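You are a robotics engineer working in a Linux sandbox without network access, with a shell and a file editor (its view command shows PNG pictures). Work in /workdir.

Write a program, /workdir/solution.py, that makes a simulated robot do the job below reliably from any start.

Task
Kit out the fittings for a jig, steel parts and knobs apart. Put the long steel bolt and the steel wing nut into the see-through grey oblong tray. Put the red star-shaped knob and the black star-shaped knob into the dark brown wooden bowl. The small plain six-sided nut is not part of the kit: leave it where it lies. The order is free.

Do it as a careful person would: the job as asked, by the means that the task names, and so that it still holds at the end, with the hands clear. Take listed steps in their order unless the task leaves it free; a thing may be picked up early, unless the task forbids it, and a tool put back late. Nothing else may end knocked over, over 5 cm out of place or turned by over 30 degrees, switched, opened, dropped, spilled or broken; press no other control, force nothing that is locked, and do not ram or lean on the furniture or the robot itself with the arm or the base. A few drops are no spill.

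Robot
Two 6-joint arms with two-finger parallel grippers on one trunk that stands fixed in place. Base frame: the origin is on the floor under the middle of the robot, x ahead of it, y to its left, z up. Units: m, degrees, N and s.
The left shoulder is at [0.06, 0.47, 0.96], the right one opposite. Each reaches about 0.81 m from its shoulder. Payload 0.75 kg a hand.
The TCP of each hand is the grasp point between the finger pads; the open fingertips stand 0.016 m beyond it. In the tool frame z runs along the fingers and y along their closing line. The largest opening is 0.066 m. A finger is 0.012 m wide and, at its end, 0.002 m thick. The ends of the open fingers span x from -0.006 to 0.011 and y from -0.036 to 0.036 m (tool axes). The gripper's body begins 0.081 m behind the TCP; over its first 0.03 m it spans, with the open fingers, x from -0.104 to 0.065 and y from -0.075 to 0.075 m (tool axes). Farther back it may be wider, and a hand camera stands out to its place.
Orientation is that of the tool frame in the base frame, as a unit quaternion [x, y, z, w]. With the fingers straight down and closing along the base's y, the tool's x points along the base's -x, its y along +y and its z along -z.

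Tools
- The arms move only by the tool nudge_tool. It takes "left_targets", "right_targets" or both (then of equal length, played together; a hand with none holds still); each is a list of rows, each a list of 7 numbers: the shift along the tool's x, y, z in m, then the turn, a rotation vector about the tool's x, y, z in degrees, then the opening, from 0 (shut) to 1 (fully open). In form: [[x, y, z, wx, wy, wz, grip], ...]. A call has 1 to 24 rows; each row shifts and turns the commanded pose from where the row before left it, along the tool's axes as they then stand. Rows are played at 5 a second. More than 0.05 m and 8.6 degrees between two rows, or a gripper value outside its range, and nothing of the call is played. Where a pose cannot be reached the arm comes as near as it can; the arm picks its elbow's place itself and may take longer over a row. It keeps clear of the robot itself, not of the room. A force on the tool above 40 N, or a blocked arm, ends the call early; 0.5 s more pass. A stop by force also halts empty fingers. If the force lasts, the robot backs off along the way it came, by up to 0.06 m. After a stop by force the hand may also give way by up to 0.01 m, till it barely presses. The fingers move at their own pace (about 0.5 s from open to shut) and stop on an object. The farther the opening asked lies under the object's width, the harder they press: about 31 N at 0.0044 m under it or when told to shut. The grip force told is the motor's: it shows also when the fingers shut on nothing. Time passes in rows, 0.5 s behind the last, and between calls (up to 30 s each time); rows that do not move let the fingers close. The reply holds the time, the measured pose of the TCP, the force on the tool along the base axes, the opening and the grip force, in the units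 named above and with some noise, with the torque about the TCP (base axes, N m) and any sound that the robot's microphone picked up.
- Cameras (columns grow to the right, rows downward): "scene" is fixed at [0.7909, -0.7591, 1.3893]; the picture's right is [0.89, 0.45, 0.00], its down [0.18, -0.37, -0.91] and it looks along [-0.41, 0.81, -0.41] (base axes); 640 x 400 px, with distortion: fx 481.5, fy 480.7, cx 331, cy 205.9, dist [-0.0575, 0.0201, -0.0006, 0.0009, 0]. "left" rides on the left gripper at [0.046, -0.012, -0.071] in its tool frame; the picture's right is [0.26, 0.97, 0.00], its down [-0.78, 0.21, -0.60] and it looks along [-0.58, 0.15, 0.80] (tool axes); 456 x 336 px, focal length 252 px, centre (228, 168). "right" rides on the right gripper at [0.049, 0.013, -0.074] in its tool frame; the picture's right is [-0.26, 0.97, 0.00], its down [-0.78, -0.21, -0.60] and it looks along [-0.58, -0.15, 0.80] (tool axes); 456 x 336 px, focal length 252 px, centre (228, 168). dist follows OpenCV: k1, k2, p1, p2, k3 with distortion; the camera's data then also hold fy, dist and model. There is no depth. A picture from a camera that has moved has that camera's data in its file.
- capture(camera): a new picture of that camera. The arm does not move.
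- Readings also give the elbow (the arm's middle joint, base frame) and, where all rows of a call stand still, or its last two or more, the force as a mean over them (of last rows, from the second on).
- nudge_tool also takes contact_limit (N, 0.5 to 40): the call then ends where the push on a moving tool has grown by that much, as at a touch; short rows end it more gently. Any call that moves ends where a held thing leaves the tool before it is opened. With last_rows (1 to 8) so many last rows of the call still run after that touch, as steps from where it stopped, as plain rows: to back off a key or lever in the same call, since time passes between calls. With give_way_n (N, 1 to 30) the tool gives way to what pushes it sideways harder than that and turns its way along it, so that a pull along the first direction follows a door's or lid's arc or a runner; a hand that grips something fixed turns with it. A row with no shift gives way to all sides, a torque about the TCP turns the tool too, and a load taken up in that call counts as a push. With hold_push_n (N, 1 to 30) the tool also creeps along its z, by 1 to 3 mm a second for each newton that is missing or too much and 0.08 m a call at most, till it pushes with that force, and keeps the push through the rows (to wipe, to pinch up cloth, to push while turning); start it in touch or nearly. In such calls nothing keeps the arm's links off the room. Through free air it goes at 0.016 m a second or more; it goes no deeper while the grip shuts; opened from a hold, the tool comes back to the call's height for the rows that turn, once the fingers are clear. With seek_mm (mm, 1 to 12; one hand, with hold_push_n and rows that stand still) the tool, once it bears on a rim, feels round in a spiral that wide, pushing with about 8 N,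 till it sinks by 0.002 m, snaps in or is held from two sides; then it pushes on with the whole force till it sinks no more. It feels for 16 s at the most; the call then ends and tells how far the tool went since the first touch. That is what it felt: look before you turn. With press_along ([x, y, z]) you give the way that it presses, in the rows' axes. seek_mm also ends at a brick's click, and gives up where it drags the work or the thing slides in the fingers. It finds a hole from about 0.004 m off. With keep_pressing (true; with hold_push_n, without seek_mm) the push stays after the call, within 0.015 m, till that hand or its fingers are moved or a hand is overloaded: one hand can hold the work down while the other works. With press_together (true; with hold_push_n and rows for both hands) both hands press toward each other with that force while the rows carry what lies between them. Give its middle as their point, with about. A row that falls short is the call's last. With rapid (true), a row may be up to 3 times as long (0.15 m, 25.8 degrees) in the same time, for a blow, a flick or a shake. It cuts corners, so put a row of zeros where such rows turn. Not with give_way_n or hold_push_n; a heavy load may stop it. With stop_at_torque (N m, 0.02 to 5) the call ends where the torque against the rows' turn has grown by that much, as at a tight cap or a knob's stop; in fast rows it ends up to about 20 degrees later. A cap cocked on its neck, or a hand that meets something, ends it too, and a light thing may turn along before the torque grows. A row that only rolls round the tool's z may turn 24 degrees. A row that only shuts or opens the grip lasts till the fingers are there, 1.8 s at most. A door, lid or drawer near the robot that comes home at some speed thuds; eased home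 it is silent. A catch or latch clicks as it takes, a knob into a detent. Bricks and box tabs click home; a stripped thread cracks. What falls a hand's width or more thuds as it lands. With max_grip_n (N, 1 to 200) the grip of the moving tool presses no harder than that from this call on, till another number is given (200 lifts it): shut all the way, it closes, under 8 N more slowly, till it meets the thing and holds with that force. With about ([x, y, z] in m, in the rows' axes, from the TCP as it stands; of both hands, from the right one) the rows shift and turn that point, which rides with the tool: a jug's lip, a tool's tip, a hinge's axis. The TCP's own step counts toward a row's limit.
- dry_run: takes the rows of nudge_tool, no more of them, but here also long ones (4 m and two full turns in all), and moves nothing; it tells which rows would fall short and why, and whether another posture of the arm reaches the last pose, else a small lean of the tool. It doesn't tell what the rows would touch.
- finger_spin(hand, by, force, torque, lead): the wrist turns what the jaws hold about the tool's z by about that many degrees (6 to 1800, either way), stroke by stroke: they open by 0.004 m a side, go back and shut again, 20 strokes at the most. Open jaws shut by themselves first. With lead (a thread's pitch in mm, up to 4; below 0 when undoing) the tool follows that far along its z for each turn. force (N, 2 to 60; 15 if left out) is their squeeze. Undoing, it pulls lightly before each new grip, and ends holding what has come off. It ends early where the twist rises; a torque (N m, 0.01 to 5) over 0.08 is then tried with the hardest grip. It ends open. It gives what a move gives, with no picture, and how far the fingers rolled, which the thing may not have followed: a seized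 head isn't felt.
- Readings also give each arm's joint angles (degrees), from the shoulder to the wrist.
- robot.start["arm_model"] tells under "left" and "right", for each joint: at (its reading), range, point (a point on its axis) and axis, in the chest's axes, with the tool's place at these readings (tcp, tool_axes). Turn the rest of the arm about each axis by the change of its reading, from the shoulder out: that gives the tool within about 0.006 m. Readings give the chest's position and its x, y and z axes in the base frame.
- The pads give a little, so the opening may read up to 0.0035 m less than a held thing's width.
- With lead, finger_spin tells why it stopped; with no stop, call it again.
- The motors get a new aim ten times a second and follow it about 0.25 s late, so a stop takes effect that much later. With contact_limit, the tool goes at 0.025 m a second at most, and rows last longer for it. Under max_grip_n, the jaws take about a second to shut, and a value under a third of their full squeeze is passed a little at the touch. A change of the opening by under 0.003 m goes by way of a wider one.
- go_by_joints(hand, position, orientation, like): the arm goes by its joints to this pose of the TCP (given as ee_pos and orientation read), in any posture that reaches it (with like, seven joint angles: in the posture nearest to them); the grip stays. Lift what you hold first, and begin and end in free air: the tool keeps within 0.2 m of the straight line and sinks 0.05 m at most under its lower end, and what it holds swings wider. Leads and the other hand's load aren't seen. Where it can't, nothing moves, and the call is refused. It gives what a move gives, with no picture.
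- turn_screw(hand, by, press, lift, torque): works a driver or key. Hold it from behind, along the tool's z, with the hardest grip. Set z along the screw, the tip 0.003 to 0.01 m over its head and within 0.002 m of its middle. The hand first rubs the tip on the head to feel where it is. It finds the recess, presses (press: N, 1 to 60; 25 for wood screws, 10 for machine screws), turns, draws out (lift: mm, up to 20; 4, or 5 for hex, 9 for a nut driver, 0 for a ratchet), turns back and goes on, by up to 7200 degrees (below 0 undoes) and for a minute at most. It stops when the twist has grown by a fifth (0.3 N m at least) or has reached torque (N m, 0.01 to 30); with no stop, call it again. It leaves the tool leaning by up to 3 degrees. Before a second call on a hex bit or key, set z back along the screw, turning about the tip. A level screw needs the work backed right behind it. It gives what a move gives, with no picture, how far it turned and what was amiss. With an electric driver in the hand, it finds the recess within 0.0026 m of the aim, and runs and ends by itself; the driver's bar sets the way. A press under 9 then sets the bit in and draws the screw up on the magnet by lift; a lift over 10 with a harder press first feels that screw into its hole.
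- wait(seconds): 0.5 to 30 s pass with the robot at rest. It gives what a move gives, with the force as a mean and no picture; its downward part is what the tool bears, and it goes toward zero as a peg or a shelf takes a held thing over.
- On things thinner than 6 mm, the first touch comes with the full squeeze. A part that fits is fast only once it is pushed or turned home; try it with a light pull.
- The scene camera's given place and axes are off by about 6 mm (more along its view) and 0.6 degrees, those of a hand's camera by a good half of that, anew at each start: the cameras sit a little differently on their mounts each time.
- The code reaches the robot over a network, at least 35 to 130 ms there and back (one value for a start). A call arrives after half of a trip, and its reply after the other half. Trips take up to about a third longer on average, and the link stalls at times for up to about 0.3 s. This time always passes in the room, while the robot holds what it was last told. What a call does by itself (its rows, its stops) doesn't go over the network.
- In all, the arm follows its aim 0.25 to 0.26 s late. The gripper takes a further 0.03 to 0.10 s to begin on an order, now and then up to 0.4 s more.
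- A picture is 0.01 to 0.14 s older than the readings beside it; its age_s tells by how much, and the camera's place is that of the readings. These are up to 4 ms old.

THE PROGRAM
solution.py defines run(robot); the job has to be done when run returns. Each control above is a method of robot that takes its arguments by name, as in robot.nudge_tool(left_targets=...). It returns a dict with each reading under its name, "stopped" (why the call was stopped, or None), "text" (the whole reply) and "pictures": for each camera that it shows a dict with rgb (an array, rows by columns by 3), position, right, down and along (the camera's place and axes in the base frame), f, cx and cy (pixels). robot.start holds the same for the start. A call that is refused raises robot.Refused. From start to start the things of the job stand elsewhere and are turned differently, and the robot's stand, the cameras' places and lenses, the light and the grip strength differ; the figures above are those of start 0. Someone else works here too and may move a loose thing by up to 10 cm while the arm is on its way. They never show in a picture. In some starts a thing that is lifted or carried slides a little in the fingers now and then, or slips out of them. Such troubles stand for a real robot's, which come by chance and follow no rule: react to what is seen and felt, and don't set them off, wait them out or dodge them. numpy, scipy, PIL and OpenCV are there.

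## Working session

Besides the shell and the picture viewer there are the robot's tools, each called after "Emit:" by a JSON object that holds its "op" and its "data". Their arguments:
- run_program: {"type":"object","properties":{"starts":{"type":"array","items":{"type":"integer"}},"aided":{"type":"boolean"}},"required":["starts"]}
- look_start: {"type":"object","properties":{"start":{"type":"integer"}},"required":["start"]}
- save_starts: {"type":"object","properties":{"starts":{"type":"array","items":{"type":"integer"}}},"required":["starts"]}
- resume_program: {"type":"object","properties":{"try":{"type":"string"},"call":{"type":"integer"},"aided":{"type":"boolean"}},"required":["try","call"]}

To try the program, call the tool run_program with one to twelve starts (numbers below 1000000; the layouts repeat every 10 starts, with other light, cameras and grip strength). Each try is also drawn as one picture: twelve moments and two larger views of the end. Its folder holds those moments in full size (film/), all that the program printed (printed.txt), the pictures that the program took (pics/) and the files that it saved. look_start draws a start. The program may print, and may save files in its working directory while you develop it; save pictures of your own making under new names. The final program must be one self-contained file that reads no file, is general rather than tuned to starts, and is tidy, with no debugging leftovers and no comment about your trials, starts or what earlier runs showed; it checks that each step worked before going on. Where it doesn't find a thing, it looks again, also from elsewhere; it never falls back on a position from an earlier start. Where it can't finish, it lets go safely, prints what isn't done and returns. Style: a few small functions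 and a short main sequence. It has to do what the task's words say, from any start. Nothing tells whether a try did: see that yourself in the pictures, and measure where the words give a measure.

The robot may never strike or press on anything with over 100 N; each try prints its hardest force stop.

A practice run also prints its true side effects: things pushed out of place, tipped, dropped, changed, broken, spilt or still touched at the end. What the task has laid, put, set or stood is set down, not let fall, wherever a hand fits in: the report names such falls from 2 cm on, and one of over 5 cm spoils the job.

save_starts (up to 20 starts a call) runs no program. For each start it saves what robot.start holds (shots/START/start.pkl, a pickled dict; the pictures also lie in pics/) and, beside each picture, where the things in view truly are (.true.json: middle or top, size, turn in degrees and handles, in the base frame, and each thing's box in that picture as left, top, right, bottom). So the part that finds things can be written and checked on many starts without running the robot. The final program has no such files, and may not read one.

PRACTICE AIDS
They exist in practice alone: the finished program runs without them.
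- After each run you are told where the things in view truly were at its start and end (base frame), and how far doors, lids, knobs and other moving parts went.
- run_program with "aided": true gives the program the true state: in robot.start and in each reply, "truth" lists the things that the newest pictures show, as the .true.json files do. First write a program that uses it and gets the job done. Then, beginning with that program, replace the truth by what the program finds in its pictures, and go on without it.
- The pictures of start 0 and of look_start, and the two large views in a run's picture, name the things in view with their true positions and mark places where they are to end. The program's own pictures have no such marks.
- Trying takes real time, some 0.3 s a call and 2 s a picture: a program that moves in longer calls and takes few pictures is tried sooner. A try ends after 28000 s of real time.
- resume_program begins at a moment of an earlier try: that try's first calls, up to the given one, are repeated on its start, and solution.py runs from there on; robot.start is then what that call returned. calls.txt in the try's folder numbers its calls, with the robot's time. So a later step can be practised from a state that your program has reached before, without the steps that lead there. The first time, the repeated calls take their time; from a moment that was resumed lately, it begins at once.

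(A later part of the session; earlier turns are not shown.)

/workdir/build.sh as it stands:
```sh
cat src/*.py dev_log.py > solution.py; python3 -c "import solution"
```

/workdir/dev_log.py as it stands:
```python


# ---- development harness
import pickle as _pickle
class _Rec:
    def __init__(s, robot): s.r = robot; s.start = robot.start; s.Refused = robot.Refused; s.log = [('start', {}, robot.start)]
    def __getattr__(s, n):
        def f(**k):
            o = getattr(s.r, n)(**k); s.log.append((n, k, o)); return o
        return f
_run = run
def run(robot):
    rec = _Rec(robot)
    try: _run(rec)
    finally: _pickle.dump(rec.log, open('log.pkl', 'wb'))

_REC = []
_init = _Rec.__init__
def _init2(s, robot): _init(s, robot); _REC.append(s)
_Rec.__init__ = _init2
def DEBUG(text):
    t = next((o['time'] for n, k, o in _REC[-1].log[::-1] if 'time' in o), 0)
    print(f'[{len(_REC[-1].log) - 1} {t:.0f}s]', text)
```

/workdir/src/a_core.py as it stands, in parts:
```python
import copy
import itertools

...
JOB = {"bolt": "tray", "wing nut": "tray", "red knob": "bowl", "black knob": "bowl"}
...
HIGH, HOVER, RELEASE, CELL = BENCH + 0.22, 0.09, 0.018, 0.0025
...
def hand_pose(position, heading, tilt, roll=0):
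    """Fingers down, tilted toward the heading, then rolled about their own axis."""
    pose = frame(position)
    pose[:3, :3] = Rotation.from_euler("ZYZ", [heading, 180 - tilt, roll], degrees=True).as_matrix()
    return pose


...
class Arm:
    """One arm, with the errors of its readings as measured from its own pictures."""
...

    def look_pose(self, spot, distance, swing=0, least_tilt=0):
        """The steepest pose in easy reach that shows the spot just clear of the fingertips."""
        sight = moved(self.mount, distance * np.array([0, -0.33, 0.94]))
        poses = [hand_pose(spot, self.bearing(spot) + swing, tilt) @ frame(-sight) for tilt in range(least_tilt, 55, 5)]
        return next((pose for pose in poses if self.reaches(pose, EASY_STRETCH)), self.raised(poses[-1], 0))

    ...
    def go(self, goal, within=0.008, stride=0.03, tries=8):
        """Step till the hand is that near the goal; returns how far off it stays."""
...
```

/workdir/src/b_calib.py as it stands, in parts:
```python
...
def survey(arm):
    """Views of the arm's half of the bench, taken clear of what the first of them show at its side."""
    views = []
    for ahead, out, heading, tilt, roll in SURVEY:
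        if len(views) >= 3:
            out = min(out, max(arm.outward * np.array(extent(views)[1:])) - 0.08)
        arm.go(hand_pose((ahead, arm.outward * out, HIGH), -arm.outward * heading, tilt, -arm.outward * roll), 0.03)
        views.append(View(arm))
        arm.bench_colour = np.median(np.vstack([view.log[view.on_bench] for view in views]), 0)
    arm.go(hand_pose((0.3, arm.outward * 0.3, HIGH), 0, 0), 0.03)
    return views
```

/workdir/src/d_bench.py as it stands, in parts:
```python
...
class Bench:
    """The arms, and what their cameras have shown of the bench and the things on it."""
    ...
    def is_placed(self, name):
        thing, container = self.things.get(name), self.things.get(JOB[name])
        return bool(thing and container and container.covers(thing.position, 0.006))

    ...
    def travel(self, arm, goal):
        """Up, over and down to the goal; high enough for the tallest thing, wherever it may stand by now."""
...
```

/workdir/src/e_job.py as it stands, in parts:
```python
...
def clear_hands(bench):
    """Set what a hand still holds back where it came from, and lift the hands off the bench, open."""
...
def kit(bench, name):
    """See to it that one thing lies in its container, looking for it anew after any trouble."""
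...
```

```bash
cd /workdir && cat src/d_bench.py src/e_job.py
```

```text
# ---------------------------------------------------------------- the bench

def cells(points):
    return tuple(np.clip((points[:, :2] + [0, 0.75]) / CELL, 0, 599).astype(int).T)


def clearance(relief, poses, cloud):
    """The least height of the cloud over the relief, in any of the poses."""
    points = np.vstack([moved(pose, cloud) for pose in poses])
    return np.min(points[:, 2] - relief[cells(points)])


class Bench:
    """The arms, and what their cameras have shown of the bench and the things on it."""

    def __init__(self, arms):
        self.arms, self.things, self.hints = arms, {}, {}
        self.views = [view for arm in arms for view in survey(arm)]
        self.matches = calibrate(arms, self.views)
        self.front, self.right, self.left = extent(self.views)
        DEBUG(f"extent {self.front:.3f} {self.right:.3f} {self.left:.3f}")
        for name in KINDS:
            if name not in self.things:
                self.notice(name, self.views)

    def other(self, arm):
        return self.arms[arm is self.arms[0]]

    def look(self, arm):
        view = View(arm, self.other(arm))
        refine(view, self.views, self.matches)
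        return view

    def look_at(self, spot, distance, swing=0):
        """A view of the spot, by the empty hand that is best placed for it."""
        arm = min(self.arms, key=lambda arm: (arm.load is not None, 2 * np.linalg.norm(spot - arm.shoulder)
                                              + np.linalg.norm(spot - arm.pose()[:3, 3])))
        self.make_way(arm, spot)
        self.travel(arm, arm.look_pose(spot, distance, swing))
        return self.look(arm)

    def is_placed(self, name):
        thing, container = self.things.get(name), self.things.get(JOB[name])
        return bool(thing and container and container.covers(thing.position, 0.006))

    def forget(self, name, spot):
        """Strike a thing from what is known, keeping only where to begin looking for it."""
        self.things.pop(name, None)
        self.hints[name] = np.r_[spot[:2], BENCH]

    def note(self, thing):
        """Keep a thing that has been found; what was laid into it has come along."""
        self.things[thing.name] = thing
        for name, inside in self.things.items():
            if JOB.get(name) == thing.name and inside.place[3] > 0:
                self.things[name] = inside.shifted(thing.position - self.hints[thing.name])

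    def notice(self, name, views):
        """Note the thing, and its kin that are not known yet, if the views show them clearly on the bench."""
        kin = [other for other in KINDS if KINDS[other][0] == KINDS[name][0]]
        for thing in recognise(kin, views, list(self.things.values()) if len(kin) > 1 else []):
            x, y, _ = thing.position
            DEBUG(f"  cand {thing.name} {KINDS[thing.name][1].index(thing.shape)} {np.round(thing.place, 3)} {thing.score:.2f}/{thing.seen:.1f}") if thing.score > .3 and x > .3 else 0
            if (thing.name not in self.things and thing.score * min(thing.seen, 1) > 0.5
                    and x > self.front + 0.01 and self.right + 0.02 < y < self.left - 0.02):
                self.note(thing)

    def notice_inside(self, name, views):
        """The same for a thing that may have fallen into its container; several views must agree."""
        container = self.things.get(JOB.get(name))
        if container and name not in self.things:
            others = [thing for thing in self.things.values() if thing is not container]
            for thing in recognise([name], views, others, ROOM[container.name][0]):
                DEBUG(f"  inside {thing.name} {KINDS[thing.name][1].index(thing.shape)} {np.round(thing.place, 3)} {thing.score:.2f}/{thing.seen:.1f}") if thing.score > .2 else 0
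                if thing.score > 0.38 and thing.seen > 1.8 and container.covers(thing.position, 0.006):
                    self.things.setdefault(name, thing)

    def find(self, name):
        """The thing; one that is not known is looked for from three sides where it last was, and then all over."""
        if name in self.things:
            return self.things[name]
        spots = list(grid((0.45, 0.7), (-0.3, 0.3), (BENCH, BENCH), step=0.26))
        spots += [thing.position for thing in self.things.values() if thing.name == JOB.get(name)]
        if name in self.hints:
            spots = sorted(spots + [self.hints[name]], key=lambda spot: np.linalg.norm(spot - self.hints[name]))
        for spot in spots:
            views = []
            for swing in (0, 35, -35):
                views.append(self.look_at(spot, 0.26 + 1.5 * KINDS[name][1][0].radius, swing))
                self.notice(name, views)
                if len(views) == 3:
                    self.notice_inside(name, views)
                if name in self.things:
                    return self.things[name]
        raise Lost(f"the {name} is nowhere to be seen")

    def follow(self, name, views):
        """Fit a thing anew and return how far that shifts it; infinite if the newest view shows it gone."""
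        before = self.things[name]
        self.things[name] = thing = settle(before, views, before.shape.radius / 10)
        shift, (score, seen) = np.linalg.norm(thing.points() - before.points(), axis=1).max(), contrast(thing, views[-1])
        DEBUG(f"  follow {name} {np.round((thing.place - before.place) * [1000, 1000, 57.3, 0], 1)} {score:.2f}/{seen:.1f}")
        if score > 0.45 and seen > 0.2 and shift < 0.018:
            return shift
        self.forget(name, before.position)
        self.notice(name, views[-1:])
        return np.inf

    def relief(self, margin=3, without=None):
        """Heights to keep above: the things, widened by a margin in cells, and whatever stands at the sides."""
        relief = np.full((600, 600), BENCH, np.float32)
        for name, thing in self.things.items():
            if name != without:
                np.maximum.at(relief, cells(thing.points()), thing.points()[:, 2])
        (front, _), (right, left) = cells(np.array([[self.front + 0.03, self.right], [0, self.left]]))
        relief[front:, :right] = relief[front:, left:] = HIGH - 0.02
        return cv2.erode(cv2.dilate(relief, disc(margin + 2)), disc(2))

    def travel(self, arm, goal):
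        """Up, over and down to the goal; high enough for the tallest thing, wherever it may stand by now."""
        start, cloud = arm.pose(), hand_cloud(arm.reading("opening"))
        relief = np.maximum(self.relief(), BENCH + BOWL[:, 2].max())
        cloud = cloud if arm.load is None else np.vstack([cloud, arm.load])
        for height in np.arange(BENCH, HIGH, 0.01):
            way = [arm.raised(start, height), arm.raised(goal, height)]
            if clearance(relief, between(*way, 25), cloud) > 0.02:
                break
        for pose in way + [goal]:
            if not np.allclose(pose, arm.pose(), atol=0.008):
                arm.go(pose, stride=0.03 if arm.load is None else 0.02)

    def make_way(self, arm, spot):
        """Take the other arm, if it is empty, back to where it overlooks the spot."""
        other = self.other(arm)
        if other.load is None:
            self.travel(other, other.look_pose(spot, 0.47, least_tilt=30))

    def watch(self, arm, name):
        """Whether the other hand's camera shows the container about where it is thought to be."""
        before = self.things[name]
        if self.follow(name, [View(self.other(arm), arm)]) < 0.012:
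            self.things[name] = before
        return self.things.get(name) is before


# ---------------------------------------------------------------- planning

def strain(arm, pose, swing):
    """How awkward a pose is for the arm, with room to lift from it."""
    return (swing / 60) ** 2 + (max(0, np.linalg.norm(arm.wrist(pose) + [0, 0, 0.04]) - 0.575) / 0.014) ** 2


def short_of(pose, back):
    """A pose on the way in to a grasp; a flat hand comes in steeper, which spares the wrist a flip."""
    return pose @ frame((0, 0, -back), (0, np.radians(max(0, tilt_of(pose) - 50)) * back / HOVER, 0))


def grasp_options(arm, thing, container):
    """Poses and openings to grip the thing; first those that are square to it and suit the container too."""
    grip, options = moved(thing.pose, thing.shape.grip), []
    over = container.position + [0, 0, 0.05]
    suited = next((tilt for tilt in range(10, 46, 2) if arm.reaches(hand_pose(over, arm.bearing(over), tilt), 0.58)), 46)
    for swing in range(-90, 91, 5):
        heading = arm.bearing(grip) + swing
        askew = abs((heading - np.degrees(thing.place[2]) + 90) % 180 - 90) if thing.shape.period else 0
        for tilt, shallower in itertools.product(range(0, 71, 2), (0, 0.004)):
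            pose = hand_pose(grip, heading, tilt) @ frame((-0.003, 0, -0.008 - shallower))
            pose[2, 3] += max(0, BENCH + 0.002 - moved(pose, np.array([0.009, 0, 0.016]))[2])
            cost = strain(arm, pose, swing) + (askew / 15) ** 2 + ((tilt - suited) / 20) ** 2 + shallower / 0.002
            if askew < 60 and arm.reaches(pose):
                options += [(cost, pose, OPEN), (cost + 2, pose, min(OPEN, thing.shape.width + 0.024))]
    return [option[1:] for option in sorted(options, key=lambda option: option[0])]


def plan_grasp(bench, thing, container):
    """The arm, pose and opening to grip the thing with a clear way in and out; the nearer arm if it can."""
    ends = np.array([thing.position, container.position])
    arms = sorted(bench.arms, key=lambda arm: np.linalg.norm(ends - arm.shoulder, axis=1).max())
    arms = [arm for arm in arms if np.linalg.norm(container.position - arm.shoulder) < 0.8]
    for margin in (3, 1):
        relief = bench.relief(margin, without=thing.name)
        for arm in arms:
            for pose, opening in grasp_options(arm, thing, container):
                way = between(pose, short_of(pose, HOVER), 8) + between(pose, arm.raised(pose, pose[2, 3] + 0.07), 5)
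                if clearance(relief, way, hand_cloud(opening, opening / 2)) > 0 and all(map(arm.reaches, way)):
                    DEBUG(f" grasp {thing.name} {arm.side} margin {margin} tilt {tilt_of(pose):.0f} heading {np.degrees(np.arctan2(-pose[0, 1], pose[1, 1])):.0f} yaw {np.degrees(thing.place[2]):.0f} open {opening:.3f} D {np.linalg.norm(arm.wrist(pose)):.3f}")
                    return arm, pose, opening
    bench.forget(thing.name, thing.position)
    raise Trouble("neither hand can get at it")


def plan_release(bench, arm, container):
    """The pose in which the load rests low and level in the container, and the one over the rim that leads to it."""
    tight, relief, wide = (bench.relief(margin) for margin in (1, 3, 6))
    hand, middle, options = hand_cloud(arm.reading("opening") + RELEASE), arm.load.mean(0), []
    for spot in moved(container.pose, ROOM[container.name][1]):
        for swing in range(-60, 61, 20):
            for tilt in range(0, 63, 4):
                pose = hand_pose(spot, arm.bearing(spot) + swing, tilt)
                pose[:2, 3] += (spot - moved(pose, middle))[:2]
                pose[2, 3] -= min(clearance(tight, [pose], arm.load), clearance(relief, [pose], hand)) - 0.002
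                cramped = max(0, -clearance(wide, [pose], np.vstack([hand, arm.load])))
                if arm.reaches(pose):
                    options.append((moved(pose, middle)[2] / 0.002 + cramped / 0.008 + strain(arm, pose, swing)
                                    + ((tilt - tilt_of(arm.source)) / 14) ** 2, pose))
    for cost, pose in sorted(options, key=lambda option: option[0]):
        above = arm.raised(pose, pose[2, 3] + container.points()[:, 2].max() + 0.02 - moved(pose, arm.load)[:, 2].min())
        way = between(pose, above)
        if min(clearance(relief, way, hand), clearance(tight, way, arm.load)) > -0.002:
            DEBUG(f" release cost {cost - 465:.1f} tilt {tilt_of(pose):.0f} load {np.round(moved(pose, middle) - container.position, 3)} bottom {moved(pose, arm.load)[:, 2].min() - BENCH:.3f} D {np.linalg.norm(arm.wrist(pose)):.3f} back {np.linalg.norm((above - pose)[:2, 3]):.3f} wide {clearance(wide, [pose], hand):.3f}")
            return pose, above
    raise Trouble(f"there is no way into the {container.name}")


# ---------------------------------------------------------------- the job

def pick(bench, arm, name, pose, opening):
    """Close in on the thing, looking at each stage, and grip it."""
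    planned, views = bench.things[name].position, []
    arm.set_grip(opening)
    bench.travel(arm, short_of(pose, HOVER))
    if not bench.watch(arm, JOB[name]):
        raise Trouble(f"the {JOB[name]} is not where it was")
    for back, within in ((0.04, 0.006), (0.014, 0.005), (0, 0.0015), (None, None)):
        views.append(bench.look(arm))
        if bench.follow(name, views[-2:]) == np.inf:
            raise Trouble("it is not where it was")
        if within:
            arm.go(frame(bench.things[name].position - planned) @ short_of(pose, back), within, 0.012)
    thing, arm.source = bench.things[name], arm.pose()
    bench.forget(name, thing.position)
    arm.set_grip(0)
    DEBUG(f" gripped {name} {arm.reading('opening')} {arm.reading('grasp_force')} at {np.round(moved(np.linalg.inv(arm.source) @ thing.pose, thing.shape.grip) * 1000, 1)}")
    if not max(EMPTY, thing.shape.width - 0.007) < arm.reading("opening") < thing.shape.width + 0.008:
        raise Trouble("the grip missed it")
    arm.load = moved(np.linalg.inv(arm.source), thing.points())


def lower(bench, arm, name):
    """Bring the load down into its container, which the other hand's camera watches; returns the way out."""
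    for _ in range(5):
        container = bench.find(JOB[name])
        bench.make_way(arm, container.position)
        way = between(*plan_release(bench, arm, container), 4)
        bench.travel(arm, way[3])
        if bench.watch(arm, container.name):
            arm.go(way[1], 0.005, 0.012, 4)
            arm.go(way[0], 0.003, 0.012, 3)
            if bench.watch(arm, container.name):
                return way[1], way[3]
            arm.go(way[3], stride=0.012)
    raise Trouble(f"the {JOB[name]} does not stay put")


def let_go(arm, way_out):
    """Open the fingers a little, draw them away through the poses, and open them fully."""
    arm.load = None
    arm.set_grip(max(arm.grip, arm.reading("opening") + RELEASE * (arm.grip == 0)))
    for pose in way_out:
        arm.go(pose, 0.006, 0.012)
    arm.set_grip(OPEN)


def transfer(bench, name):
    """Take one thing to its container and set it down there."""
    thing, container = bench.things[name], bench.things[JOB[name]]
    arm, pose, opening = plan_grasp(bench, thing, container)
    bench.make_way(arm, container.position)
    pick(bench, arm, name, pose, opening)
    try:
        way_out = lower(bench, arm, name)
    finally:
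        if arm.load is None:
            bench.forget(name, arm.pose()[:3, 3])
    laid = thing.shifted(moved(arm.pose(), arm.load.mean(0)) - thing.points().mean(0))
    let_go(arm, way_out)
    bench.things[name] = laid


def confirm(bench, name):
    """Look into the container and check that the thing lies there."""
    spot, container = moved(bench.things[name].pose, bench.things[name].shape.middle), JOB[name]
    view = bench.look_at(spot, 0.22)
    bench.forget(name, spot)
    thing = identify([name], spot, [view], ROOM[container][0])
    DEBUG(f" confirm {name} {KINDS[name][1].index(thing.shape)} {np.round((moved(thing.pose, thing.shape.middle) - spot) * 1000)} {thing.score:.2f}/{thing.seen:.1f}") if thing else 0
    if bench.follow(container, [view]) < np.inf and thing and thing.score > 0.33 and thing.seen > 0.2:
        bench.things[name] = thing
    if not bench.is_placed(name):
        raise Trouble(f"it is not seen in the {container}")


def clear_hands(bench):
    """Set what a hand still holds back where it came from, and lift the hands off the bench, open."""
    for arm in bench.arms:
        if arm.load is not None:
            bench.travel(arm, arm.source)
        if arm.grip < OPEN or arm.pose()[2, 3] < BENCH + 0.06:
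            let_go(arm, [arm.raised(arm.pose(), BENCH + 0.1)])


def kit(bench, name):
    """See to it that one thing lies in its container, looking for it anew after any trouble."""
    for _ in range(8):
        try:
            clear_hands(bench)
            bench.find(JOB[name])
            bench.find(name)
            if not bench.is_placed(name):
                transfer(bench, name)
            return confirm(bench, name)
        except Trouble as trouble:
            print(f"{name}: {trouble}")
            if isinstance(trouble, Lost):
                return


def run(robot):
    bench = Bench([Arm(robot, "right"), Arm(robot, "left")])
    for name in 2 * list(JOB):          # the second round checks that it all still holds
        kit(bench, name)
    clear_hands(bench)
    for arm in bench.arms:
        bench.travel(arm, hand_pose((0.3, arm.outward * 0.3, HIGH), 0, 0))
    print("Not done:", [name for name in JOB if not bench.is_placed(name)])
```

```bash
cd /workdir && sh build.sh && ls -la solution.py
```

```text
-rw-r--r-- 1 agent agent 48765 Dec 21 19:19 solution.py
```

Emit:
{"op": "run_program", "data": {"starts": [25,26,28,29]}}

```text
start 25: the program ran to its end; ended at 335 s after 198 calls; force stops 0; side effects: none; picture: runs/009_start25/film.png
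truly, at the start (base frame, m): bolt middle [0.474, -0.334, 0.939], turned -48.0 degrees; clear parts tray middle [0.519, -0.082, 0.948], turned 93.0 degrees; wing nut middle [0.544, -0.295, 0.94], turned 58.0 degrees; star knob middle [0.553, 0.294, 0.95], turned -166.0 degrees; turned walnut bowl middle [0.488, 0.073, 0.957], turned -99.0 degrees; star knob middle [0.631, 0.296, 0.95], turned 116.0 degrees
truly, at the end (base frame, m): bolt middle [0.492, -0.073, 0.942], turned 40.0 degrees; clear parts tray middle [0.519, -0.083, 0.948], turned 93.0 degrees; wing nut middle [0.536, -0.079, 0.943], turned 38.0 degrees; star knob middle [0.496, 0.067, 0.956], turned 160.0 degrees; turned walnut bowl middle [0.488, 0.072, 0.957], turned -100.0 degrees; star knob middle [0.462, 0.083, 0.963], turned 117.0 degrees
truly, parts that move: end chest top drawer slides from 0 (shut) to 420 (open) mm: 0 at the start, 0 to 0 on the way, 0 at the end; end chest second drawer slides from 0 (shut) to 420 (open) mm: 0 at the start, 0 to 0 on the way, 0 at the end; narrow chest top drawer slides from 0 (shut) to 420 (open) mm: 0 at the start, 0 to 0 on the way, 0 at the end
2.2  0.1] turn 0.4 D 0.537 F [9.5, 12.7, 12.3] open 0.0656 
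[174 296s]    go left err [-1.6 -2.9 -0.2] turn 2.9 D 0.579 F [-19.0, 18.0, -13.0] open 0.0661 
[175 297s]    go left err [ 1.4  1.  -1.2] turn 0.3 D 0.579 F [-20.1, 20.4, -13.6] open 0.0661 
[176 297s]  confirm black knob 0 [ 9.  5. 10.] 0.45/0.9
[176 297s]   follow bowl [0. 0. 0. 0.] 0.86/0.9
[177 301s]    go left err [-2.  -3.8  3.9] turn 1.0 D 0.548 F [6.3, -7.3, 3.9] open 0.0661 
[178 302s]    go left err [-1.6 -0.8 -0.7] turn 0.3 D 0.548 F [9.4, -16.0, 17.1] open 0.0661 
[179 304s]    go right err [  3.1   5.7 -12.7] turn 1.3 D 0.573 F [-20.7, -18.1, -12.7] open 0.0656 
[180 306s]    go right err [ 2.1  2.4 -0.1] turn 0.2 D 0.573 F [21.1, 19.6, 11.2] open 0.0656 
[181 306s]  confirm bolt 0 [-0.  0.  0.] 0.63/1.0
[181 306s]   follow tray [-2.6  0.  -2.5  0. ] 0.87/0.8
[182 309s]    go left err [-1.4 -1.3 -3.6] turn 0.8 D 0.570 F [-12.6, 16.2, -19.3] open 0.0661 
[183 310s]    go left err [1.8 1.1 1.6] turn 0.4 D 0.570 F [-9.1, 13.7, -17.2] open 0.0661 
[184 312s]    go right err [-1.2 -1.7  2.1] turn 0.3 D 0.570 F [9.0, 8.0, 2.7] open 0.0656 
[185 312s]  confirm wing nut 0 [0. 0. 0.] 0.67/1.0
[185 312s]   follow tray [ 1.9 -0.6  2.5  0. ] 0.93/0.5
[186 316s]    go right err [-5.5  2.1  1.4] turn 1.0 D 0.554 F [1.0, -0.3, -8.5] open 0.0656 
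[187 317s]    go right err [ 0.6  3.8 -3.9] turn 0.8 D 0.554 F [-10.1, -13.0, -18.3] open 0.0656 
[188 319s]    go left err [ 5.2 -4.1 -3.1] turn 0.7 D 0.581 F [-22.5, 19.8, -14.4] open 0.0661 
[189 320s]    go left err [ 3.2 -1.  -1.3] turn 0.3 D 0.581 F [23.6, -22.2, 12.7] open 0.0661 
[190 320s]  confirm red knob 1 [-3. -1. 14.] 0.61/1.0
[190 320s]   follow bowl [-0.5  0.   0.   0. ] 0.85/0.8
[191 324s]    go right err [1.8 1.2 1.1] turn 0.3 D 0.551 F [10.2, 15.1, 17.1] open 0.0656 
[192 325s]    go left err [ 0.9 -2.4 -0.5] turn 0.5 D 0.559 F [20.0, -19.5, 10.9] open 0.0661 
[193 326s]    go left err [-2.5 -0.3  0.5] turn 0.4 D 0.559 F [17.1, -18.6, 8.5] open 0.0661 
[194 326s]  confirm black knob 1 [-7.  1. 14.] 0.57/0.9
[194 326s]   follow bowl [0.9 0.5 0.  0. ] 0.85/1.0
[195 330s]    go right err [-1.2 -7.3  0.6] turn 1.3 D 0.491 F [9.4, 7.9, 7.3] open 0.0656 
[196 331s]    go right err [ 3.4  0.8 -6.3] turn 0.8 D 0.491 F [-9.2, -6.8, -12.9] open 0.0656 
[197 334s]    go left err [-3.1  4.5  5.6] turn 2.5 D 0.486 F [9.6, -9.1, 7.2] open 0.0661 
[198 335s]    go left err [ 0.2 -0.5  0.4] turn 0.4 D 0.486 F [11.2, -7.5, 10.6] open 0.0661 
Not done: []

start 26: the program ran to its end; ended at 310 s after 183 calls; force stops 0; side effects: none; picture: runs/009_start26/film.png
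truly, at the start (base frame, m): bolt middle [0.369, -0.3, 0.939], turned -121.0 degrees; clear parts tray middle [0.404, -0.151, 0.948], turned -58.0 degrees; wing nut middle [0.566, -0.245, 0.94], turned -49.0 degrees; star knob middle [0.375, 0.218, 0.95], turned -40.0 degrees; turned walnut bowl middle [0.379, 0.03, 0.957], turned -180.0 degrees; star knob middle [0.479, 0.15, 0.95], turned 14.0 degrees; nut middle [0.559, -0.05, 0.934], turned -180.0 degrees; spare bar lamp middle [0.527, 0.717, 0.941], turned -172.0 degrees
truly, at the end (base frame, m): bolt middle [0.37, -0.17, 0.942], turned -138.0 degrees; clear parts tray middle [0.404, -0.151, 0.948], turned -58.0 degrees; wing nut middle [0.434, -0.131, 0.943], turned 42.0 degrees; star knob middle [0.371, 0.019, 0.956], turned -79.0 degrees; turned walnut bowl middle [0.379, 0.03, 0.957], turned -180.0 degrees; star knob middle [0.396, 0.05, 0.964], turned -54.0 degrees; nut middle [0.559, -0.05, 0.934], turned -180.0 degrees
truly, parts that move: end chest top drawer slides from 0 (shut) to 420 (open) mm: 0 at the start, 0 to 0 on the way, 0 at the end
  go left err [-2.4  4.4 17.3] turn 0.9 D 0.576 F [-17.2, 21.9, -14.8] open 0.0661 
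[159 269s]    go left err [ 1.  -0.9  0.9] turn 0.2 D 0.576 F [4.7, -4.8, 9.2] open 0.0661 
[160 269s]  confirm black knob 0 [  0. -11.  10.] 0.78/1.0
[160 269s]   follow bowl [0.9 0.9 0.  0. ] 0.84/0.8
[161 274s]    go left err [-0.3 -6.9 -5.8] turn 1.4 D 0.555 F [1.1, 0.2, -8.3] open 0.0661 
[162 275s]    go left err [-1.8 -0.4 -0.2] turn 0.6 D 0.555 F [7.1, -20.0, 18.5] open 0.0661 
[163 276s]    go left err [-1.  -0.4 -0.3] turn 0.4 D 0.555 F [7.1, -20.5, 18.0] open 0.0661 
[164 278s]    go right err [ 4.9  7.9 -5.4] turn 1.3 D 0.531 F [-15.6, -13.8, -11.8] open 0.0655 
[165 279s]    go right err [1.1 1.  2.3] turn 0.5 D 0.531 F [16.5, 16.4, 9.9] open 0.0655 
[166 279s]  confirm bolt 0 [1. 1. 0.] 0.60/1.0
[166 279s]   follow tray [0.  0.6 0.  0. ] 0.93/1.0
[167 283s]    go left err [0.6 0.6 0.5] turn 0.7 D 0.553 F [8.6, -19.4, 18.6] open 0.0661 
[168 284s]    go left err [ 1.2  1.  -0.9] turn 0.3 D 0.553 F [-8.2, 15.9, -18.6] open 0.0661 
[169 286s]    go right err [ 2.1 -2.2  0.3] turn 0.5 D 0.564 F [-17.2, -16.1, -11.2] open 0.0655 
[170 286s]  confirm wing nut 0 [0. 0. 0.] 0.60/1.0
[170 286s]   follow tray [ 0.  -0.6  0.   0. ] 0.96/0.4
[171 291s]    go right err [-7.   3.2  8.2] turn 0.9 D 0.500 F [4.6, 6.7, 2.5] open 0.0655 
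[172 292s]    go right err [-0.6  1.2 -2. ] turn 0.4 D 0.500 F [4.4, 12.0, 14.0] open 0.0655 
[173 294s]    go left err [ 0.7  1.  -5.8] turn 1.0 D 0.564 F [-13.7, 21.1, -12.9] open 0.0661 
[174 295s]    go left err [ 2.1 -1.6 -0.8] turn 0.6 D 0.564 F [6.6, -7.1, -2.3] open 0.0661 
[175 295s]  confirm red knob 0 [-4.  0.  0.] 0.76/0.9
[175 295s]   follow bowl [-0.5 -0.5  0.   0. ] 0.85/0.9
[176 299s]    go right err [ 1.6  3.4 -5.2] turn 0.8 D 0.515 F [-6.5, -10.5, -13.1] open 0.0655 
[177 300s]    go right err [-1.2 -2.6  5.4] turn 0.9 D 0.515 F [1.2, 1.5, -7.3] open 0.0655 
[178 301s]    go left err [ 1.1 -1.7 -0.5] turn 0.2 D 0.562 F [17.5, -24.7, 11.7] open 0.0661 
[179 301s]  confirm black knob 0 [1. 0. 0.] 0.79/1.0
[179 301s]   follow bowl [0.5 0.  0.  0. ] 0.84/0.8
[180 306s]    go right err [ 1.7 -6.7 10. ] turn 2.2 D 0.492 F [0.8, 1.3, 6.7] open 0.0655 
[181 306s]    go right err [ 0.8  0.3 -0.3] turn 0.3 D 0.492 F [1.7, 0.4, 8.6] open 0.0655 
[182 309s]    go left err [-2.4 -0.9  3.7] turn 1.2 D 0.485 F [10.8, -10.0, 9.2] open 0.0661 
[183 310s]    go left err [1.4 1.8 1.1] turn 0.6 D 0.485 F [2.0, 0.4, 9.1] open 0.0661 
Not done: []

start 28: the program ran to its end; ended at 310 s after 187 calls; force stops 0; side effects: none; picture: runs/009_start28/film.png
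truly, at the start (base frame, m): bolt middle [0.485, -0.358, 0.939], turned -124.0 degrees; clear parts tray middle [0.403, -0.12, 0.948], turned -120.0 degrees; wing nut middle [0.424, -0.275, 0.94], turned -156.0 degrees; star knob middle [0.368, 0.223, 0.95], turned -146.0 degrees; turned walnut bowl middle [0.533, 0.088, 0.957], turned 83.0 degrees; star knob middle [0.622, 0.282, 0.95], turned 10.0 degrees; spare bar lamp middle [0.528, 0.767, 0.941], turned -172.0 degrees
truly, at the end (base frame, m): bolt middle [0.435, -0.143, 0.942], turned -140.0 degrees; clear parts tray middle [0.407, -0.125, 0.948], turned -120.0 degrees; wing nut middle [0.396, -0.105, 0.943], turned -132.0 degrees; star knob middle [0.539, 0.083, 0.956], turned -147.0 degrees; turned walnut bowl middle [0.533, 0.088, 0.957], turned 84.0 degrees; star knob middle [0.519, 0.103, 0.969], turned -5.0 degrees
truly, parts that move: end chest top drawer slides from 0 (shut) to 420 (open) mm: 0 at the start, 0 to 0 on the way, 0 at the end; end chest second drawer slides from 0 (shut) to 420 (open) mm: 0 at the start, 0 to 0 on the way, 0 at the end
[161 268s]    go left err [-0.3  0.1 -0.8] turn 0.5 D 0.489 F [-1.2, -0.3, -10.4] open 0.0246 
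[163 271s]    go right err [-0.8 -0.2 -0.2] turn 0.3 D 0.566 F [-6.7, -12.3, -11.6] open 0.0656 
[164 272s]    go left err [-2.3 -2.4 -0.8] turn 2.0 D 0.561 F [-18.5, 16.7, -12.1] open 0.066 
[165 274s]    go left err [-0.8 -0.5 -0.1] turn 0.5 D 0.561 F [-15.7, 13.5, -9.2] open 0.066 
[166 274s]  confirm black knob 0 [14. -9. 10.] 0.85/1.0
[166 274s]   follow bowl [0. 0. 0. 0.] 0.84/0.9
[167 278s]    go left err [-2.4 -6.7 -2.1] turn 1.2 D 0.557 F [0.3, 1.4, -11.6] open 0.066 
[168 279s]    go left err [-1.4 -0.9  0.9] turn 0.2 D 0.557 F [8.4, -18.0, 16.9] open 0.066 
[169 281s]    go right err [-1.3  1.  -2.8] turn 1.4 D 0.575 F [-17.4, -15.5, -12.1] open 0.0656 
[170 282s]    go right err [ 0.6  0.8 -3.1] turn 0.3 D 0.575 F [20.2, 19.5, 10.1] open 0.0656 
[171 282s]  confirm bolt 0 [ 4. -4.  0.] 0.56/1.0
[171 282s]   follow tray [0. 0. 0. 0.] 0.95/0.5
[172 286s]    go left err [0.7 0.9 1.8] turn 0.5 D 0.529 F [7.9, -14.3, 15.5] open 0.066 
[173 287s]    go right err [0.7 0.2 1.1] turn 0.6 D 0.572 F [18.5, 20.0, 10.3] open 0.0656 
[174 288s]    go right err [ 0.2 -0.2  0.6] turn 0.3 D 0.572 F [17.1, 21.8, 10.7] open 0.0656 
[175 288s]  confirm wing nut 0 [0. 0. 0.] 0.52/1.0
[175 288s]   follow tray [0. 0. 0. 0.] 0.97/0.7
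[176 292s]    go right err [-1.6 -2.4 -5.5] turn 0.9 D 0.574 F [2.5, 1.8, -5.2] open 0.0656 
[177 293s]    go right err [ 0.2  0.7 -2. ] turn 0.5 D 0.574 F [-10.7, -14.3, -17.3] open 0.0656 
[178 296s]    go left err [ 3.4 -7.6 -6.1] turn 1.6 D 0.567 F [-21.7, 18.2, -12.9] open 0.066 
[179 297s]    go left err [ 1.2 -0.5 -0.9] turn 0.4 D 0.567 F [22.9, -19.4, 10.6] open 0.066 
[180 297s]  confirm red knob 1 [ -2. -12.  14.] 0.42/0.6
[180 297s]   follow bowl [0. 0. 0. 0.] 0.86/0.9
[181 300s]    go right err [ 0.8  0.8 -1.1] turn 0.2 D 0.575 F [7.3, 9.2, 4.8] open 0.0656 
[182 301s]    go left err [-1.4  0.3  1.1] turn 0.5 D 0.581 F [-23.2, 18.7, -14.9] open 0.066 
[183 301s]  confirm black knob 0 [0. 1. 0.] 0.83/1.0
[183 301s]   follow bowl [0.5 0.  0.  0. ] 0.85/1.0
[184 305s]    go right err [-0.9  0.7  4.5] turn 1.4 D 0.487 F [9.8, 10.1, 8.4] open 0.0656 
[185 306s]    go right err [ 1.   0.8 -0.4] turn 0.2 D 0.487 F [10.5, 8.1, 10.0] open 0.0656 
[186 309s]    go left err [-0.2 -3.1 12.7] turn 1.0 D 0.489 F [11.7, -8.9, 9.2] open 0.066 
[187 310s]    go left err [ 1.2 -1.1  0.6] turn 0.3 D 0.489 F [11.9, -10.1, 11.6] open 0.066 
Not done: []

start 29: the program ran to its end; ended at 319 s after 194 calls; force stops 0; side effects: none; picture: runs/009_start29/film.png
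truly, at the start (base frame, m): bolt middle [0.615, -0.397, 0.939], turned 148.0 degrees; clear parts tray middle [0.526, -0.193, 0.947], turned 102.0 degrees; wing nut middle [0.523, -0.378, 0.94], turned 122.0 degrees; star knob middle [0.457, 0.187, 0.95], turned -79.0 degrees; turned walnut bowl middle [0.44, -0.01, 0.957], turned 112.0 degrees; star knob middle [0.624, 0.203, 0.95], turned 12.0 degrees; spare bar lamp middle [0.527, 0.767, 0.941], turned -172.0 degrees
truly, at the end (base frame, m): bolt middle [0.49, -0.199, 0.942], turned -149.0 degrees; clear parts tray middle [0.525, -0.193, 0.947], turned 102.0 degrees; wing nut middle [0.564, -0.186, 0.943], turned -172.0 degrees; star knob middle [0.453, -0.011, 0.956], turned -97.0 degrees; turned walnut bowl middle [0.443, -0.009, 0.957], turned 107.0 degrees; star knob middle [0.427, 0.003, 0.968], turned -13.0 degrees
truly, parts that move: end chest top drawer slides from 0 (shut) to 420 (open) mm: 0 at the start, 0 to 0 on the way, 0 at the end; end chest second drawer slides from 0 (shut) to 420 (open) mm: 0 at the start, 0 to 0 on the way, 0 at the end
  go left err [ 1.4 -0.2 -1.9] turn 0.5 D 0.569 F [-16.1, 18.3, -11.4] open 0.0654 
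[170 277s]  confirm black knob 0 [  8. -18.  10.] 0.81/1.0
[170 277s]   follow bowl [0. 0. 0. 0.] 0.81/0.9
[171 281s]    go left err [-1.1 -4.8 -6. ] turn 1.2 D 0.567 F [1.2, 0.8, -6.7] open 0.0654 
[172 282s]    go left err [-0.8 -0.2  1.1] turn 0.3 D 0.567 F [12.8, -20.2, 16.3] open 0.0654 
[173 285s]    go right err [-5.1  2.5 -7. ] turn 1.5 D 0.563 F [-19.5, -11.0, -11.2] open 0.0656 
[174 286s]    go right err [1.7 1.6 5.5] turn 0.8 D 0.563 F [-14.2, -8.7, -11.9] open 0.0656 
[175 287s]    go right err [ 0.2 -0.2 -0.4] turn 0.4 D 0.563 F [15.7, 11.1, 9.1] open 0.0656 
[176 287s]  confirm bolt 0 [0. 0. 0.] 0.53/1.0
[176 287s]   follow tray [3.2 1.3 0.  0. ] 0.92/1.0
[177 291s]    go left err [ 1.4 -0.2  1.2] turn 0.8 D 0.539 F [9.7, -13.4, 8.4] open 0.0654 
[178 292s]    go left err [0.4 0.1 0.4] turn 0.5 D 0.539 F [12.2, -14.1, 10.2] open 0.0654 
[179 294s]    go right err [ 3.6 -0.2 -5.4] turn 0.9 D 0.565 F [-19.4, -9.9, -8.5] open 0.0656 
[180 295s]    go right err [3.5 0.3 0.6] turn 0.4 D 0.565 F [24.7, 11.6, 10.5] open 0.0656 
[181 295s]  confirm wing nut 0 [0. 0. 0.] 0.56/1.0
[181 295s]   follow tray [-3.2  0.   0.   0. ] 0.92/0.3
[182 299s]    go left err [2.8 9.2 5. ] turn 1.4 D 0.513 F [5.3, -8.0, 5.9] open 0.0654 
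[183 300s]    go left err [ 2.6 -2.5 -2.4] turn 0.3 D 0.513 F [1.1, 1.0, 6.5] open 0.0654 
[184 302s]    go right err [-6.9  1.7 18.7] turn 1.9 D 0.563 F [-8.2, -11.2, -5.1] open 0.0656 
[185 303s]    go right err [-0.3  1.6 -1. ] turn 0.4 D 0.563 F [1.0, 3.0, 8.0] open 0.0656 
[186 303s]  confirm red knob 0 [  3. -17.   0.] 0.75/0.7
[186 303s]   follow bowl [-1.4 -5.   0.   0. ] 0.84/1.0
[187 307s]    go left err [-1.1 -0.4  1.7] turn 0.5 D 0.505 F [8.0, -9.7, 11.5] open 0.0654 
[188 308s]    go right err [-0.1 -1.1 -1. ] turn 0.6 D 0.586 F [-17.5, -22.3, -14.0] open 0.0656 
[189 308s]  confirm black knob 1 [-7.  3. 14.] 0.43/1.0
[189 308s]   follow bowl [0.5 0.  0.  0. ] 0.85/1.0
[190 313s]    go right err [ 7.3 -7.  11.1] turn 2.9 D 0.489 F [11.2, 8.5, 8.3] open 0.0656 
[191 314s]    go right err [ 2.2  0.5 -4.8] turn 1.0 D 0.489 F [1.3, -0.9, 4.9] open 0.0656 
[192 315s]    go right err [-0.3 -0.7 -1.1] turn 0.3 D 0.489 F [4.2, 2.4, -3.9] open 0.0656 
[193 318s]    go left err [0.3 7.1 2.7] turn 2.8 D 0.489 F [-1.3, -0.7, 1.8] open 0.0654 
[194 319s]    go left err [-0.9 -0.5  0.4] turn 0.3 D 0.489 F [-10.7, 7.3, -13.0] open 0.0654 
Not done: []
```

```bash
cd /workdir && for s in 25 26 28 29; do echo == $s; grep -v "    go " runs/009_start$s/printed.txt | cut -c1-170 | head -120 | grep -v "follow\|confirm"; done
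```

```text
== 25
[34 49s] extent 0.441 -0.586 0.518
[34 49s]   cand tray 0 [ 0.521 -0.085  3.186  0.   ] 0.81/3.0
[34 49s]   cand bowl 0 [0.495 0.071 0.    0.   ] 0.88/3.0
[34 49s]   cand bowl 0 [ 0.514 -0.634  0.     0.   ] 0.86/0.3
[34 49s]   cand red knob 0 [0.563 0.29  0.    0.   ] 0.79/3.0
[34 49s]   cand black knob 0 [0.639 0.29  0.    0.   ] 0.77/3.0
[34 49s]   cand nut 0 [ 0.66  -0.005  0.     0.   ] 0.76/3.0
[34 49s]   cand wing nut 0 [ 0.548 -0.299  1.046  0.   ] 0.75/1.6
[34 49s]   cand bolt 0 [ 0.475 -0.333  5.46   0.   ] 0.63/3.0
[34 49s]  grasp bolt right margin 3 tilt 20 heading -42 yaw 313 open 0.066 D 0.446
[48 100s]  gripped bolt 0.0086 19.9 at [ 3.5  0.3 10.4]
[48 100s]  release cost 6.1 tilt 20 load [-0.019  0.011  0.012] bottom 0.004 D 0.554 back 0.000 wide 0.003
[64 122s]  grasp wing nut right margin 3 tilt 18 heading 59 yaw 60 open 0.066 D 0.508
[77 145s]  gripped wing nut 0.012 20.1 at [ 5.2  0.6 12.3]
[77 145s]  release cost 7.6 tilt 24 load [0.018 0.001 0.013] bottom 0.004 D 0.563 back 0.000 wide -0.006
[93 166s]  grasp red knob left margin 3 tilt 16 heading -20 yaw 0 open 0.066 D 0.517
red knob: it is not where it was
[108 190s]   cand red knob 0 [0.51  0.352 0.    0.   ] 0.83/1.0
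[108 190s]  grasp red knob left margin 3 tilt 14 heading -15 yaw 0 open 0.066 D 0.461
[122 213s]  gripped red knob 0.007 19.9 at [ 3.  -0.3  8.6]
[123 214s]  release cost 14.9 tilt 24 load [ 0.016 -0.015  0.025] bottom 0.009 D 0.562 back 0.005 wide 0.022
[139 240s]  grasp black knob left margin 3 tilt 22 heading -17 yaw 0 open 0.066 D 0.563
[156 266s]  gripped black knob 0.0067 19.8 at [ 4.5 -0.   8.8]
[156 266s]  release cost 21.5 tilt 36 load [-0.029  0.004  0.035] bottom 0.017 D 0.488 back 0.000 wide -0.000
Not done: []
== 26
[34 48s] extent 0.338 -0.539 0.541
[34 48s]   cand tray 0 [ 0.404 -0.149  0.561  0.   ] 0.95/2.7
[34 48s]   cand bowl 0 [0.381 0.034 0.    0.   ] 0.79/2.5
[34 48s]   cand red knob 0 [0.374 0.22  0.    0.   ] 0.83/2.7
[34 48s]   cand black knob 0 [0.479 0.153 0.    0.   ] 0.76/2.5
[34 48s]   cand nut 0 [ 0.562 -0.048  0.     0.   ] 0.81/3.0
[34 48s]   cand wing nut 0 [ 0.57  -0.243  2.245  0.   ] 0.72/2.0
[34 48s]   cand bolt 0 [ 0.378 -0.296  4.2    0.   ] 0.69/3.0
[34 48s]   cand nut 0 [ 0.329 -0.051  0.     0.   ] 0.48/1.2
[34 48s]  grasp bolt right margin 3 tilt 10 heading 59 yaw 241 open 0.066 D 0.385
[48 97s]  gripped bolt 0.0084 26.4 at [ 3.9  0.7 11.1]
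[48 97s]  release cost 5.9 tilt 12 load [-0.03  -0.019  0.012] bottom 0.004 D 0.443 back 0.000 wide 0.004
[64 118s]  grasp wing nut right margin 3 tilt 20 heading -41 yaw 129 open 0.066 D 0.565
[79 143s]  gripped wing nut 0.0116 27.3 at [ 5.6 -0.2 13.7]
[79 143s]  release cost 6.2 tilt 20 load [0.03  0.019 0.012] bottom 0.004 D 0.477 back 0.000 wide 0.005
[95 166s]  grasp red knob left margin 3 tilt 10 heading -39 yaw 0 open 0.066 D 0.420
[110 191s]  gripped red knob 0.0067 27.3 at [ 2.8 -0.3  7.4]
[110 191s]  release cost 14.8 tilt 12 load [-0.013 -0.018  0.026] bottom 0.012 D 0.552 back 0.000 wide 0.013
[125 216s]  grasp black knob left margin 3 tilt 10 heading -37 yaw 0 open 0.066 D 0.531
[140 239s]  gripped black knob 0.0064 27.0 at [2.6 0.  8.3]
[141 240s]  release cost 21.7 tilt 20 load [0.013 0.026 0.035] bottom 0.019 D 0.523 back 0.000 wide 0.004
Not done: []
== 28
[34 48s] extent 0.331 -0.562 0.530
[34 48s]   cand tray 0 [ 0.397 -0.119  2.606  0.   ] 0.95/2.4
[34 48s]   cand bowl 0 [0.53  0.088 0.    0.   ] 0.92/2.2
[34 48s]   cand red knob 0 [0.367 0.223 0.    0.   ] 0.82/3.0
[34 48s]   cand black knob 0 [0.617 0.279 0.    0.   ] 0.83/3.0
[34 48s]   cand nut 0 [ 0.668 -0.001  0.     0.   ] 0.79/3.0
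[34 48s]   cand bolt 0 [ 0.484 -0.353  4.151  0.   ] 0.72/2.8
[34 48s]   cand wing nut 0 [ 0.42  -0.275  0.398  0.   ] 0.71/2.6
[34 48s]   cand nut 0 [ 0.323 -0.002  0.     0.   ] 0.44/3.0
[34 48s]   cand bolt 0 [ 0.302 -0.567  4.838  0.   ] 0.37/0.9
[34 48s]  grasp bolt right margin 3 tilt 10 heading 55 yaw 238 open 0.066 D 0.454
[49 100s]  gripped bolt 0.0086 25.1 at [ 3.8  0.3 10.3]
[49 100s]  release cost 5.8 tilt 12 load [ 0.031 -0.018  0.012] bottom 0.004 D 0.495 back 0.000 wide 0.003
[66 122s]  grasp wing nut right margin 3 tilt 10 heading 24 yaw 23 open 0.066 D 0.418
[80 145s]  gripped wing nut 0.0118 24.8 at [ 3.5  0.3 12.5]
[80 145s]  release cost 6.4 tilt 12 load [-0.01   0.019  0.013] bottom 0.004 D 0.490 back 0.000 wide 0.004
[96 167s]  grasp red knob left margin 3 tilt 20 heading -39 yaw 0 open 0.066 D 0.380
[110 190s]  gripped red knob 0.0068 25.0 at [ 3.9 -0.6  8.1]
[111 190s]  release cost 14.8 tilt 32 load [ 0.021 -0.008  0.025] bottom 0.008 D 0.549 back 0.000 wide 0.018
[126 214s]  grasp black knob left margin 3 tilt 20 heading -19 yaw 0 open 0.066 D 0.557
[135 227s]   cand black knob 0 [0.675 0.266 0.    0.   ] 0.85/1.0
black knob: it is not where it was
[135 227s]  grasp black knob left margin 3 tilt 34 heading -18 yaw 0 open 0.066 D 0.562
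[150 249s]  gripped black knob 0.0065 25.1 at [ 4.7 -0.3  7.5]
[150 249s]  release cost 21.6 tilt 44 load [-0.022  0.018  0.036] bottom 0.020 D 0.466 back 0.000 wide -0.002
Not done: []
== 29
[34 49s] extent 0.338 -0.555 0.561
[34 49s]   cand tray 0 [ 0.528 -0.194  0.163  0.   ] 0.91/2.3
[34 49s]   cand bowl 0 [ 0.444 -0.008  0.     0.   ] 0.85/2.4
[34 49s]   cand red knob 0 [0.46 0.19 0.   0.  ] 0.80/2.5
[34 49s]   cand black knob 0 [0.623 0.204 0.    0.   ] 0.79/3.0
[34 49s]   cand nut 0 [ 0.743 -0.104  0.     0.   ] 0.77/3.0
[34 49s]   cand bolt 0 [ 0.621 -0.4    2.618  0.   ] 0.72/2.0
[34 49s]   cand wing nut 0 [ 0.526 -0.377  2.145  0.   ] 0.70/3.0
[34 49s]   cand nut 0 [ 0.328 -0.003  0.     0.   ] 0.46/3.0
[34 49s]  grasp bolt right margin 3 tilt 14 heading -28 yaw 150 open 0.066 D 0.558
[49 100s]  gripped bolt 0.0084 33.0 at [ 5.4 -0.9 10.2]
[49 100s]  release cost 5.9 tilt 16 load [-0.036 -0.006  0.012] bottom 0.004 D 0.497 back 0.000 wide 0.003
[66 123s]  grasp wing nut right margin 3 tilt 10 heading -54 yaw 123 open 0.066 D 0.498
[80 146s]  gripped wing nut 0.0114 32.9 at [ 3.3 -0.3 12.4]
[80 146s]  release cost 6.9 tilt 16 load [0.035 0.007 0.013] bottom 0.004 D 0.559 back 0.000 wide 0.004
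[99 171s]  grasp red knob left margin 3 tilt 22 heading -35 yaw 0 open 0.066 D 0.456
[118 200s]  gripped red knob 0.0066 32.7 at [3.7 0.1 8.9]
[118 200s]  release cost 14.9 tilt 28 load [ 0.022 -0.     0.025] bottom 0.010 D 0.567 back 0.008 wide 0.014
[135 225s]  grasp black knob left margin 3 tilt 28 heading -25 yaw 0 open 0.066 D 0.560
[154 253s]  gripped black knob 0.0061 33.0 at [1.7 0.3 8.3]
[154 253s]  release cost 21.4 tilt 40 load [-0.017  0.024  0.035] bottom 0.018 D 0.483 back 0.000 wide -0.003
Not done: []
```

View /workdir/runs/009_start28/film.png

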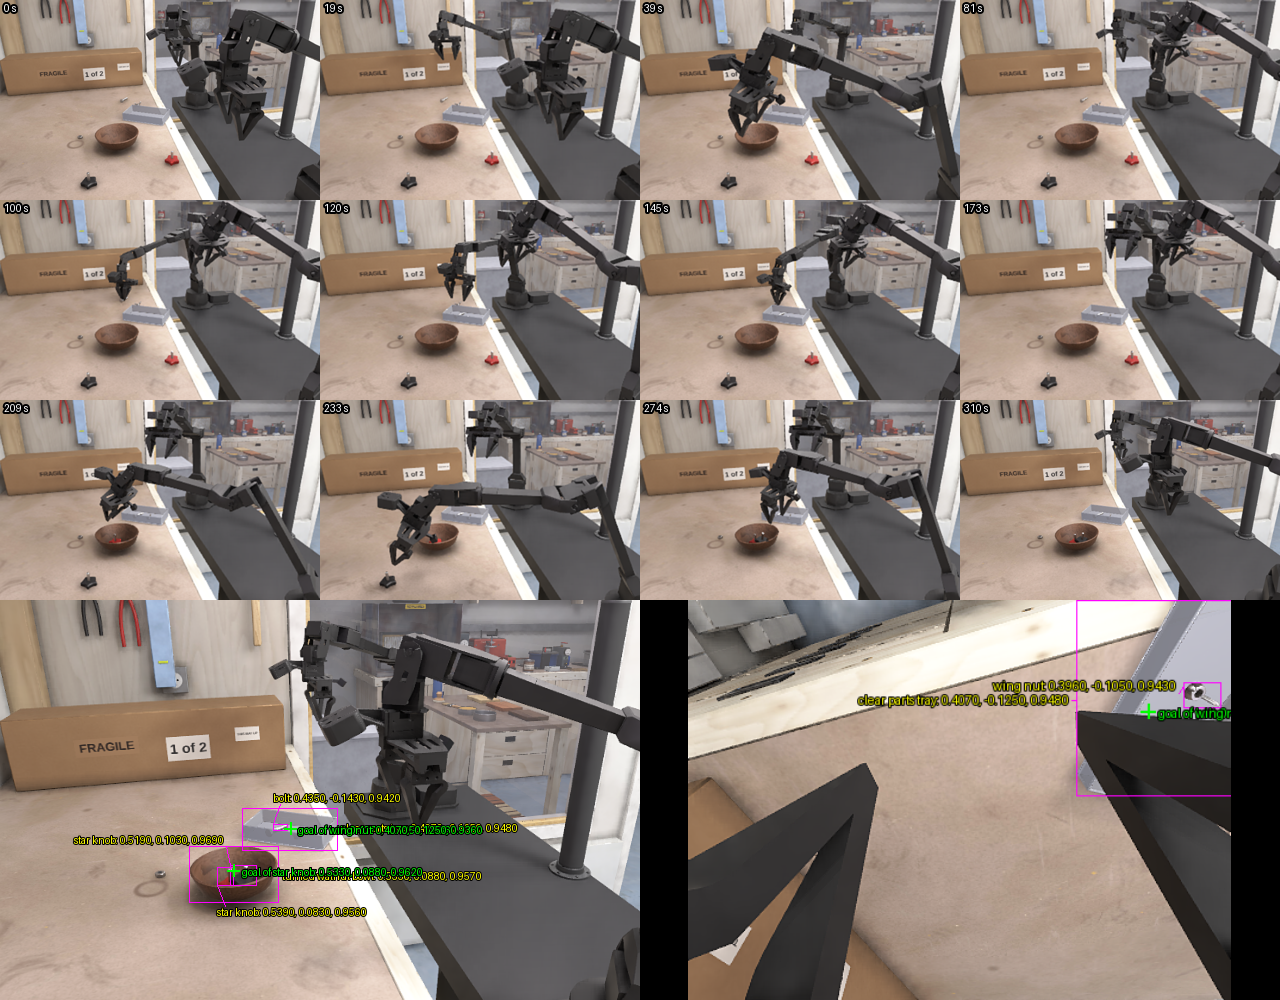

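```bash
cd /workdir && python3 - <<'EOF'
import re
p='src/e_job.py'; s=open(p).read()
old=s[s.index("def run(robot):"):]
new='''def park(bench, arm):
    """Take the hand, empty and open, up and away from the work."""
    try:
        clear_hands(bench)
        bench.travel(arm, arm.rest_pose())
    except Trouble as trouble:
        print(f"parking: {trouble}")


def run(robot):
    bench = Bench([Arm(robot, "right"), Arm(robot, "left")])
    for name in 2 * list(JOB):          # the second round checks that it all still holds
        kit(bench, name)
    for arm in bench.arms:
        park(bench, arm)
    for name in JOB:
        print(f"The {name} is in the {JOB[name]}." if bench.is_placed(name) else
              f"NOT DONE: the {name} was not seen in the {JOB[name]}.")
'''
open(p,'w').write(s.replace(old,new))
p='src/a_core.py'; s=open(p).read()
s=s.replace('''    def look_pose(self, spot''','''    def rest_pose(self):
        return hand_pose((0.3, self.outward * 0.3, HIGH), 0, 0)

    def look_pose(self, spot''')
s=s.replace("import copy\n","import contextlib\nimport copy\n")
open(p,'w').write(s)
p='src/b_calib.py'; s=open(p).read()
s=s.replace('''        arm.go(hand_pose((ahead, arm.outward * out, HIGH), -arm.outward * heading, tilt, -arm.outward * roll), 0.03)
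''','''        with contextlib.suppress(Trouble):      # a view from short of the pose serves too
            arm.go(hand_pose((ahead, arm.outward * out, HIGH), -arm.outward * heading, tilt, -arm.outward * roll), 0.03)
''')
s=s.replace('''    arm.go(hand_pose((0.3, arm.outward * 0.3, HIGH), 0, 0), 0.03)
''','''    with contextlib.suppress(Trouble):
        arm.go(arm.rest_pose(), 0.03)
''')
open(p,'w').write(s)
EOF
sh build.sh
```

```text
(no output)
```

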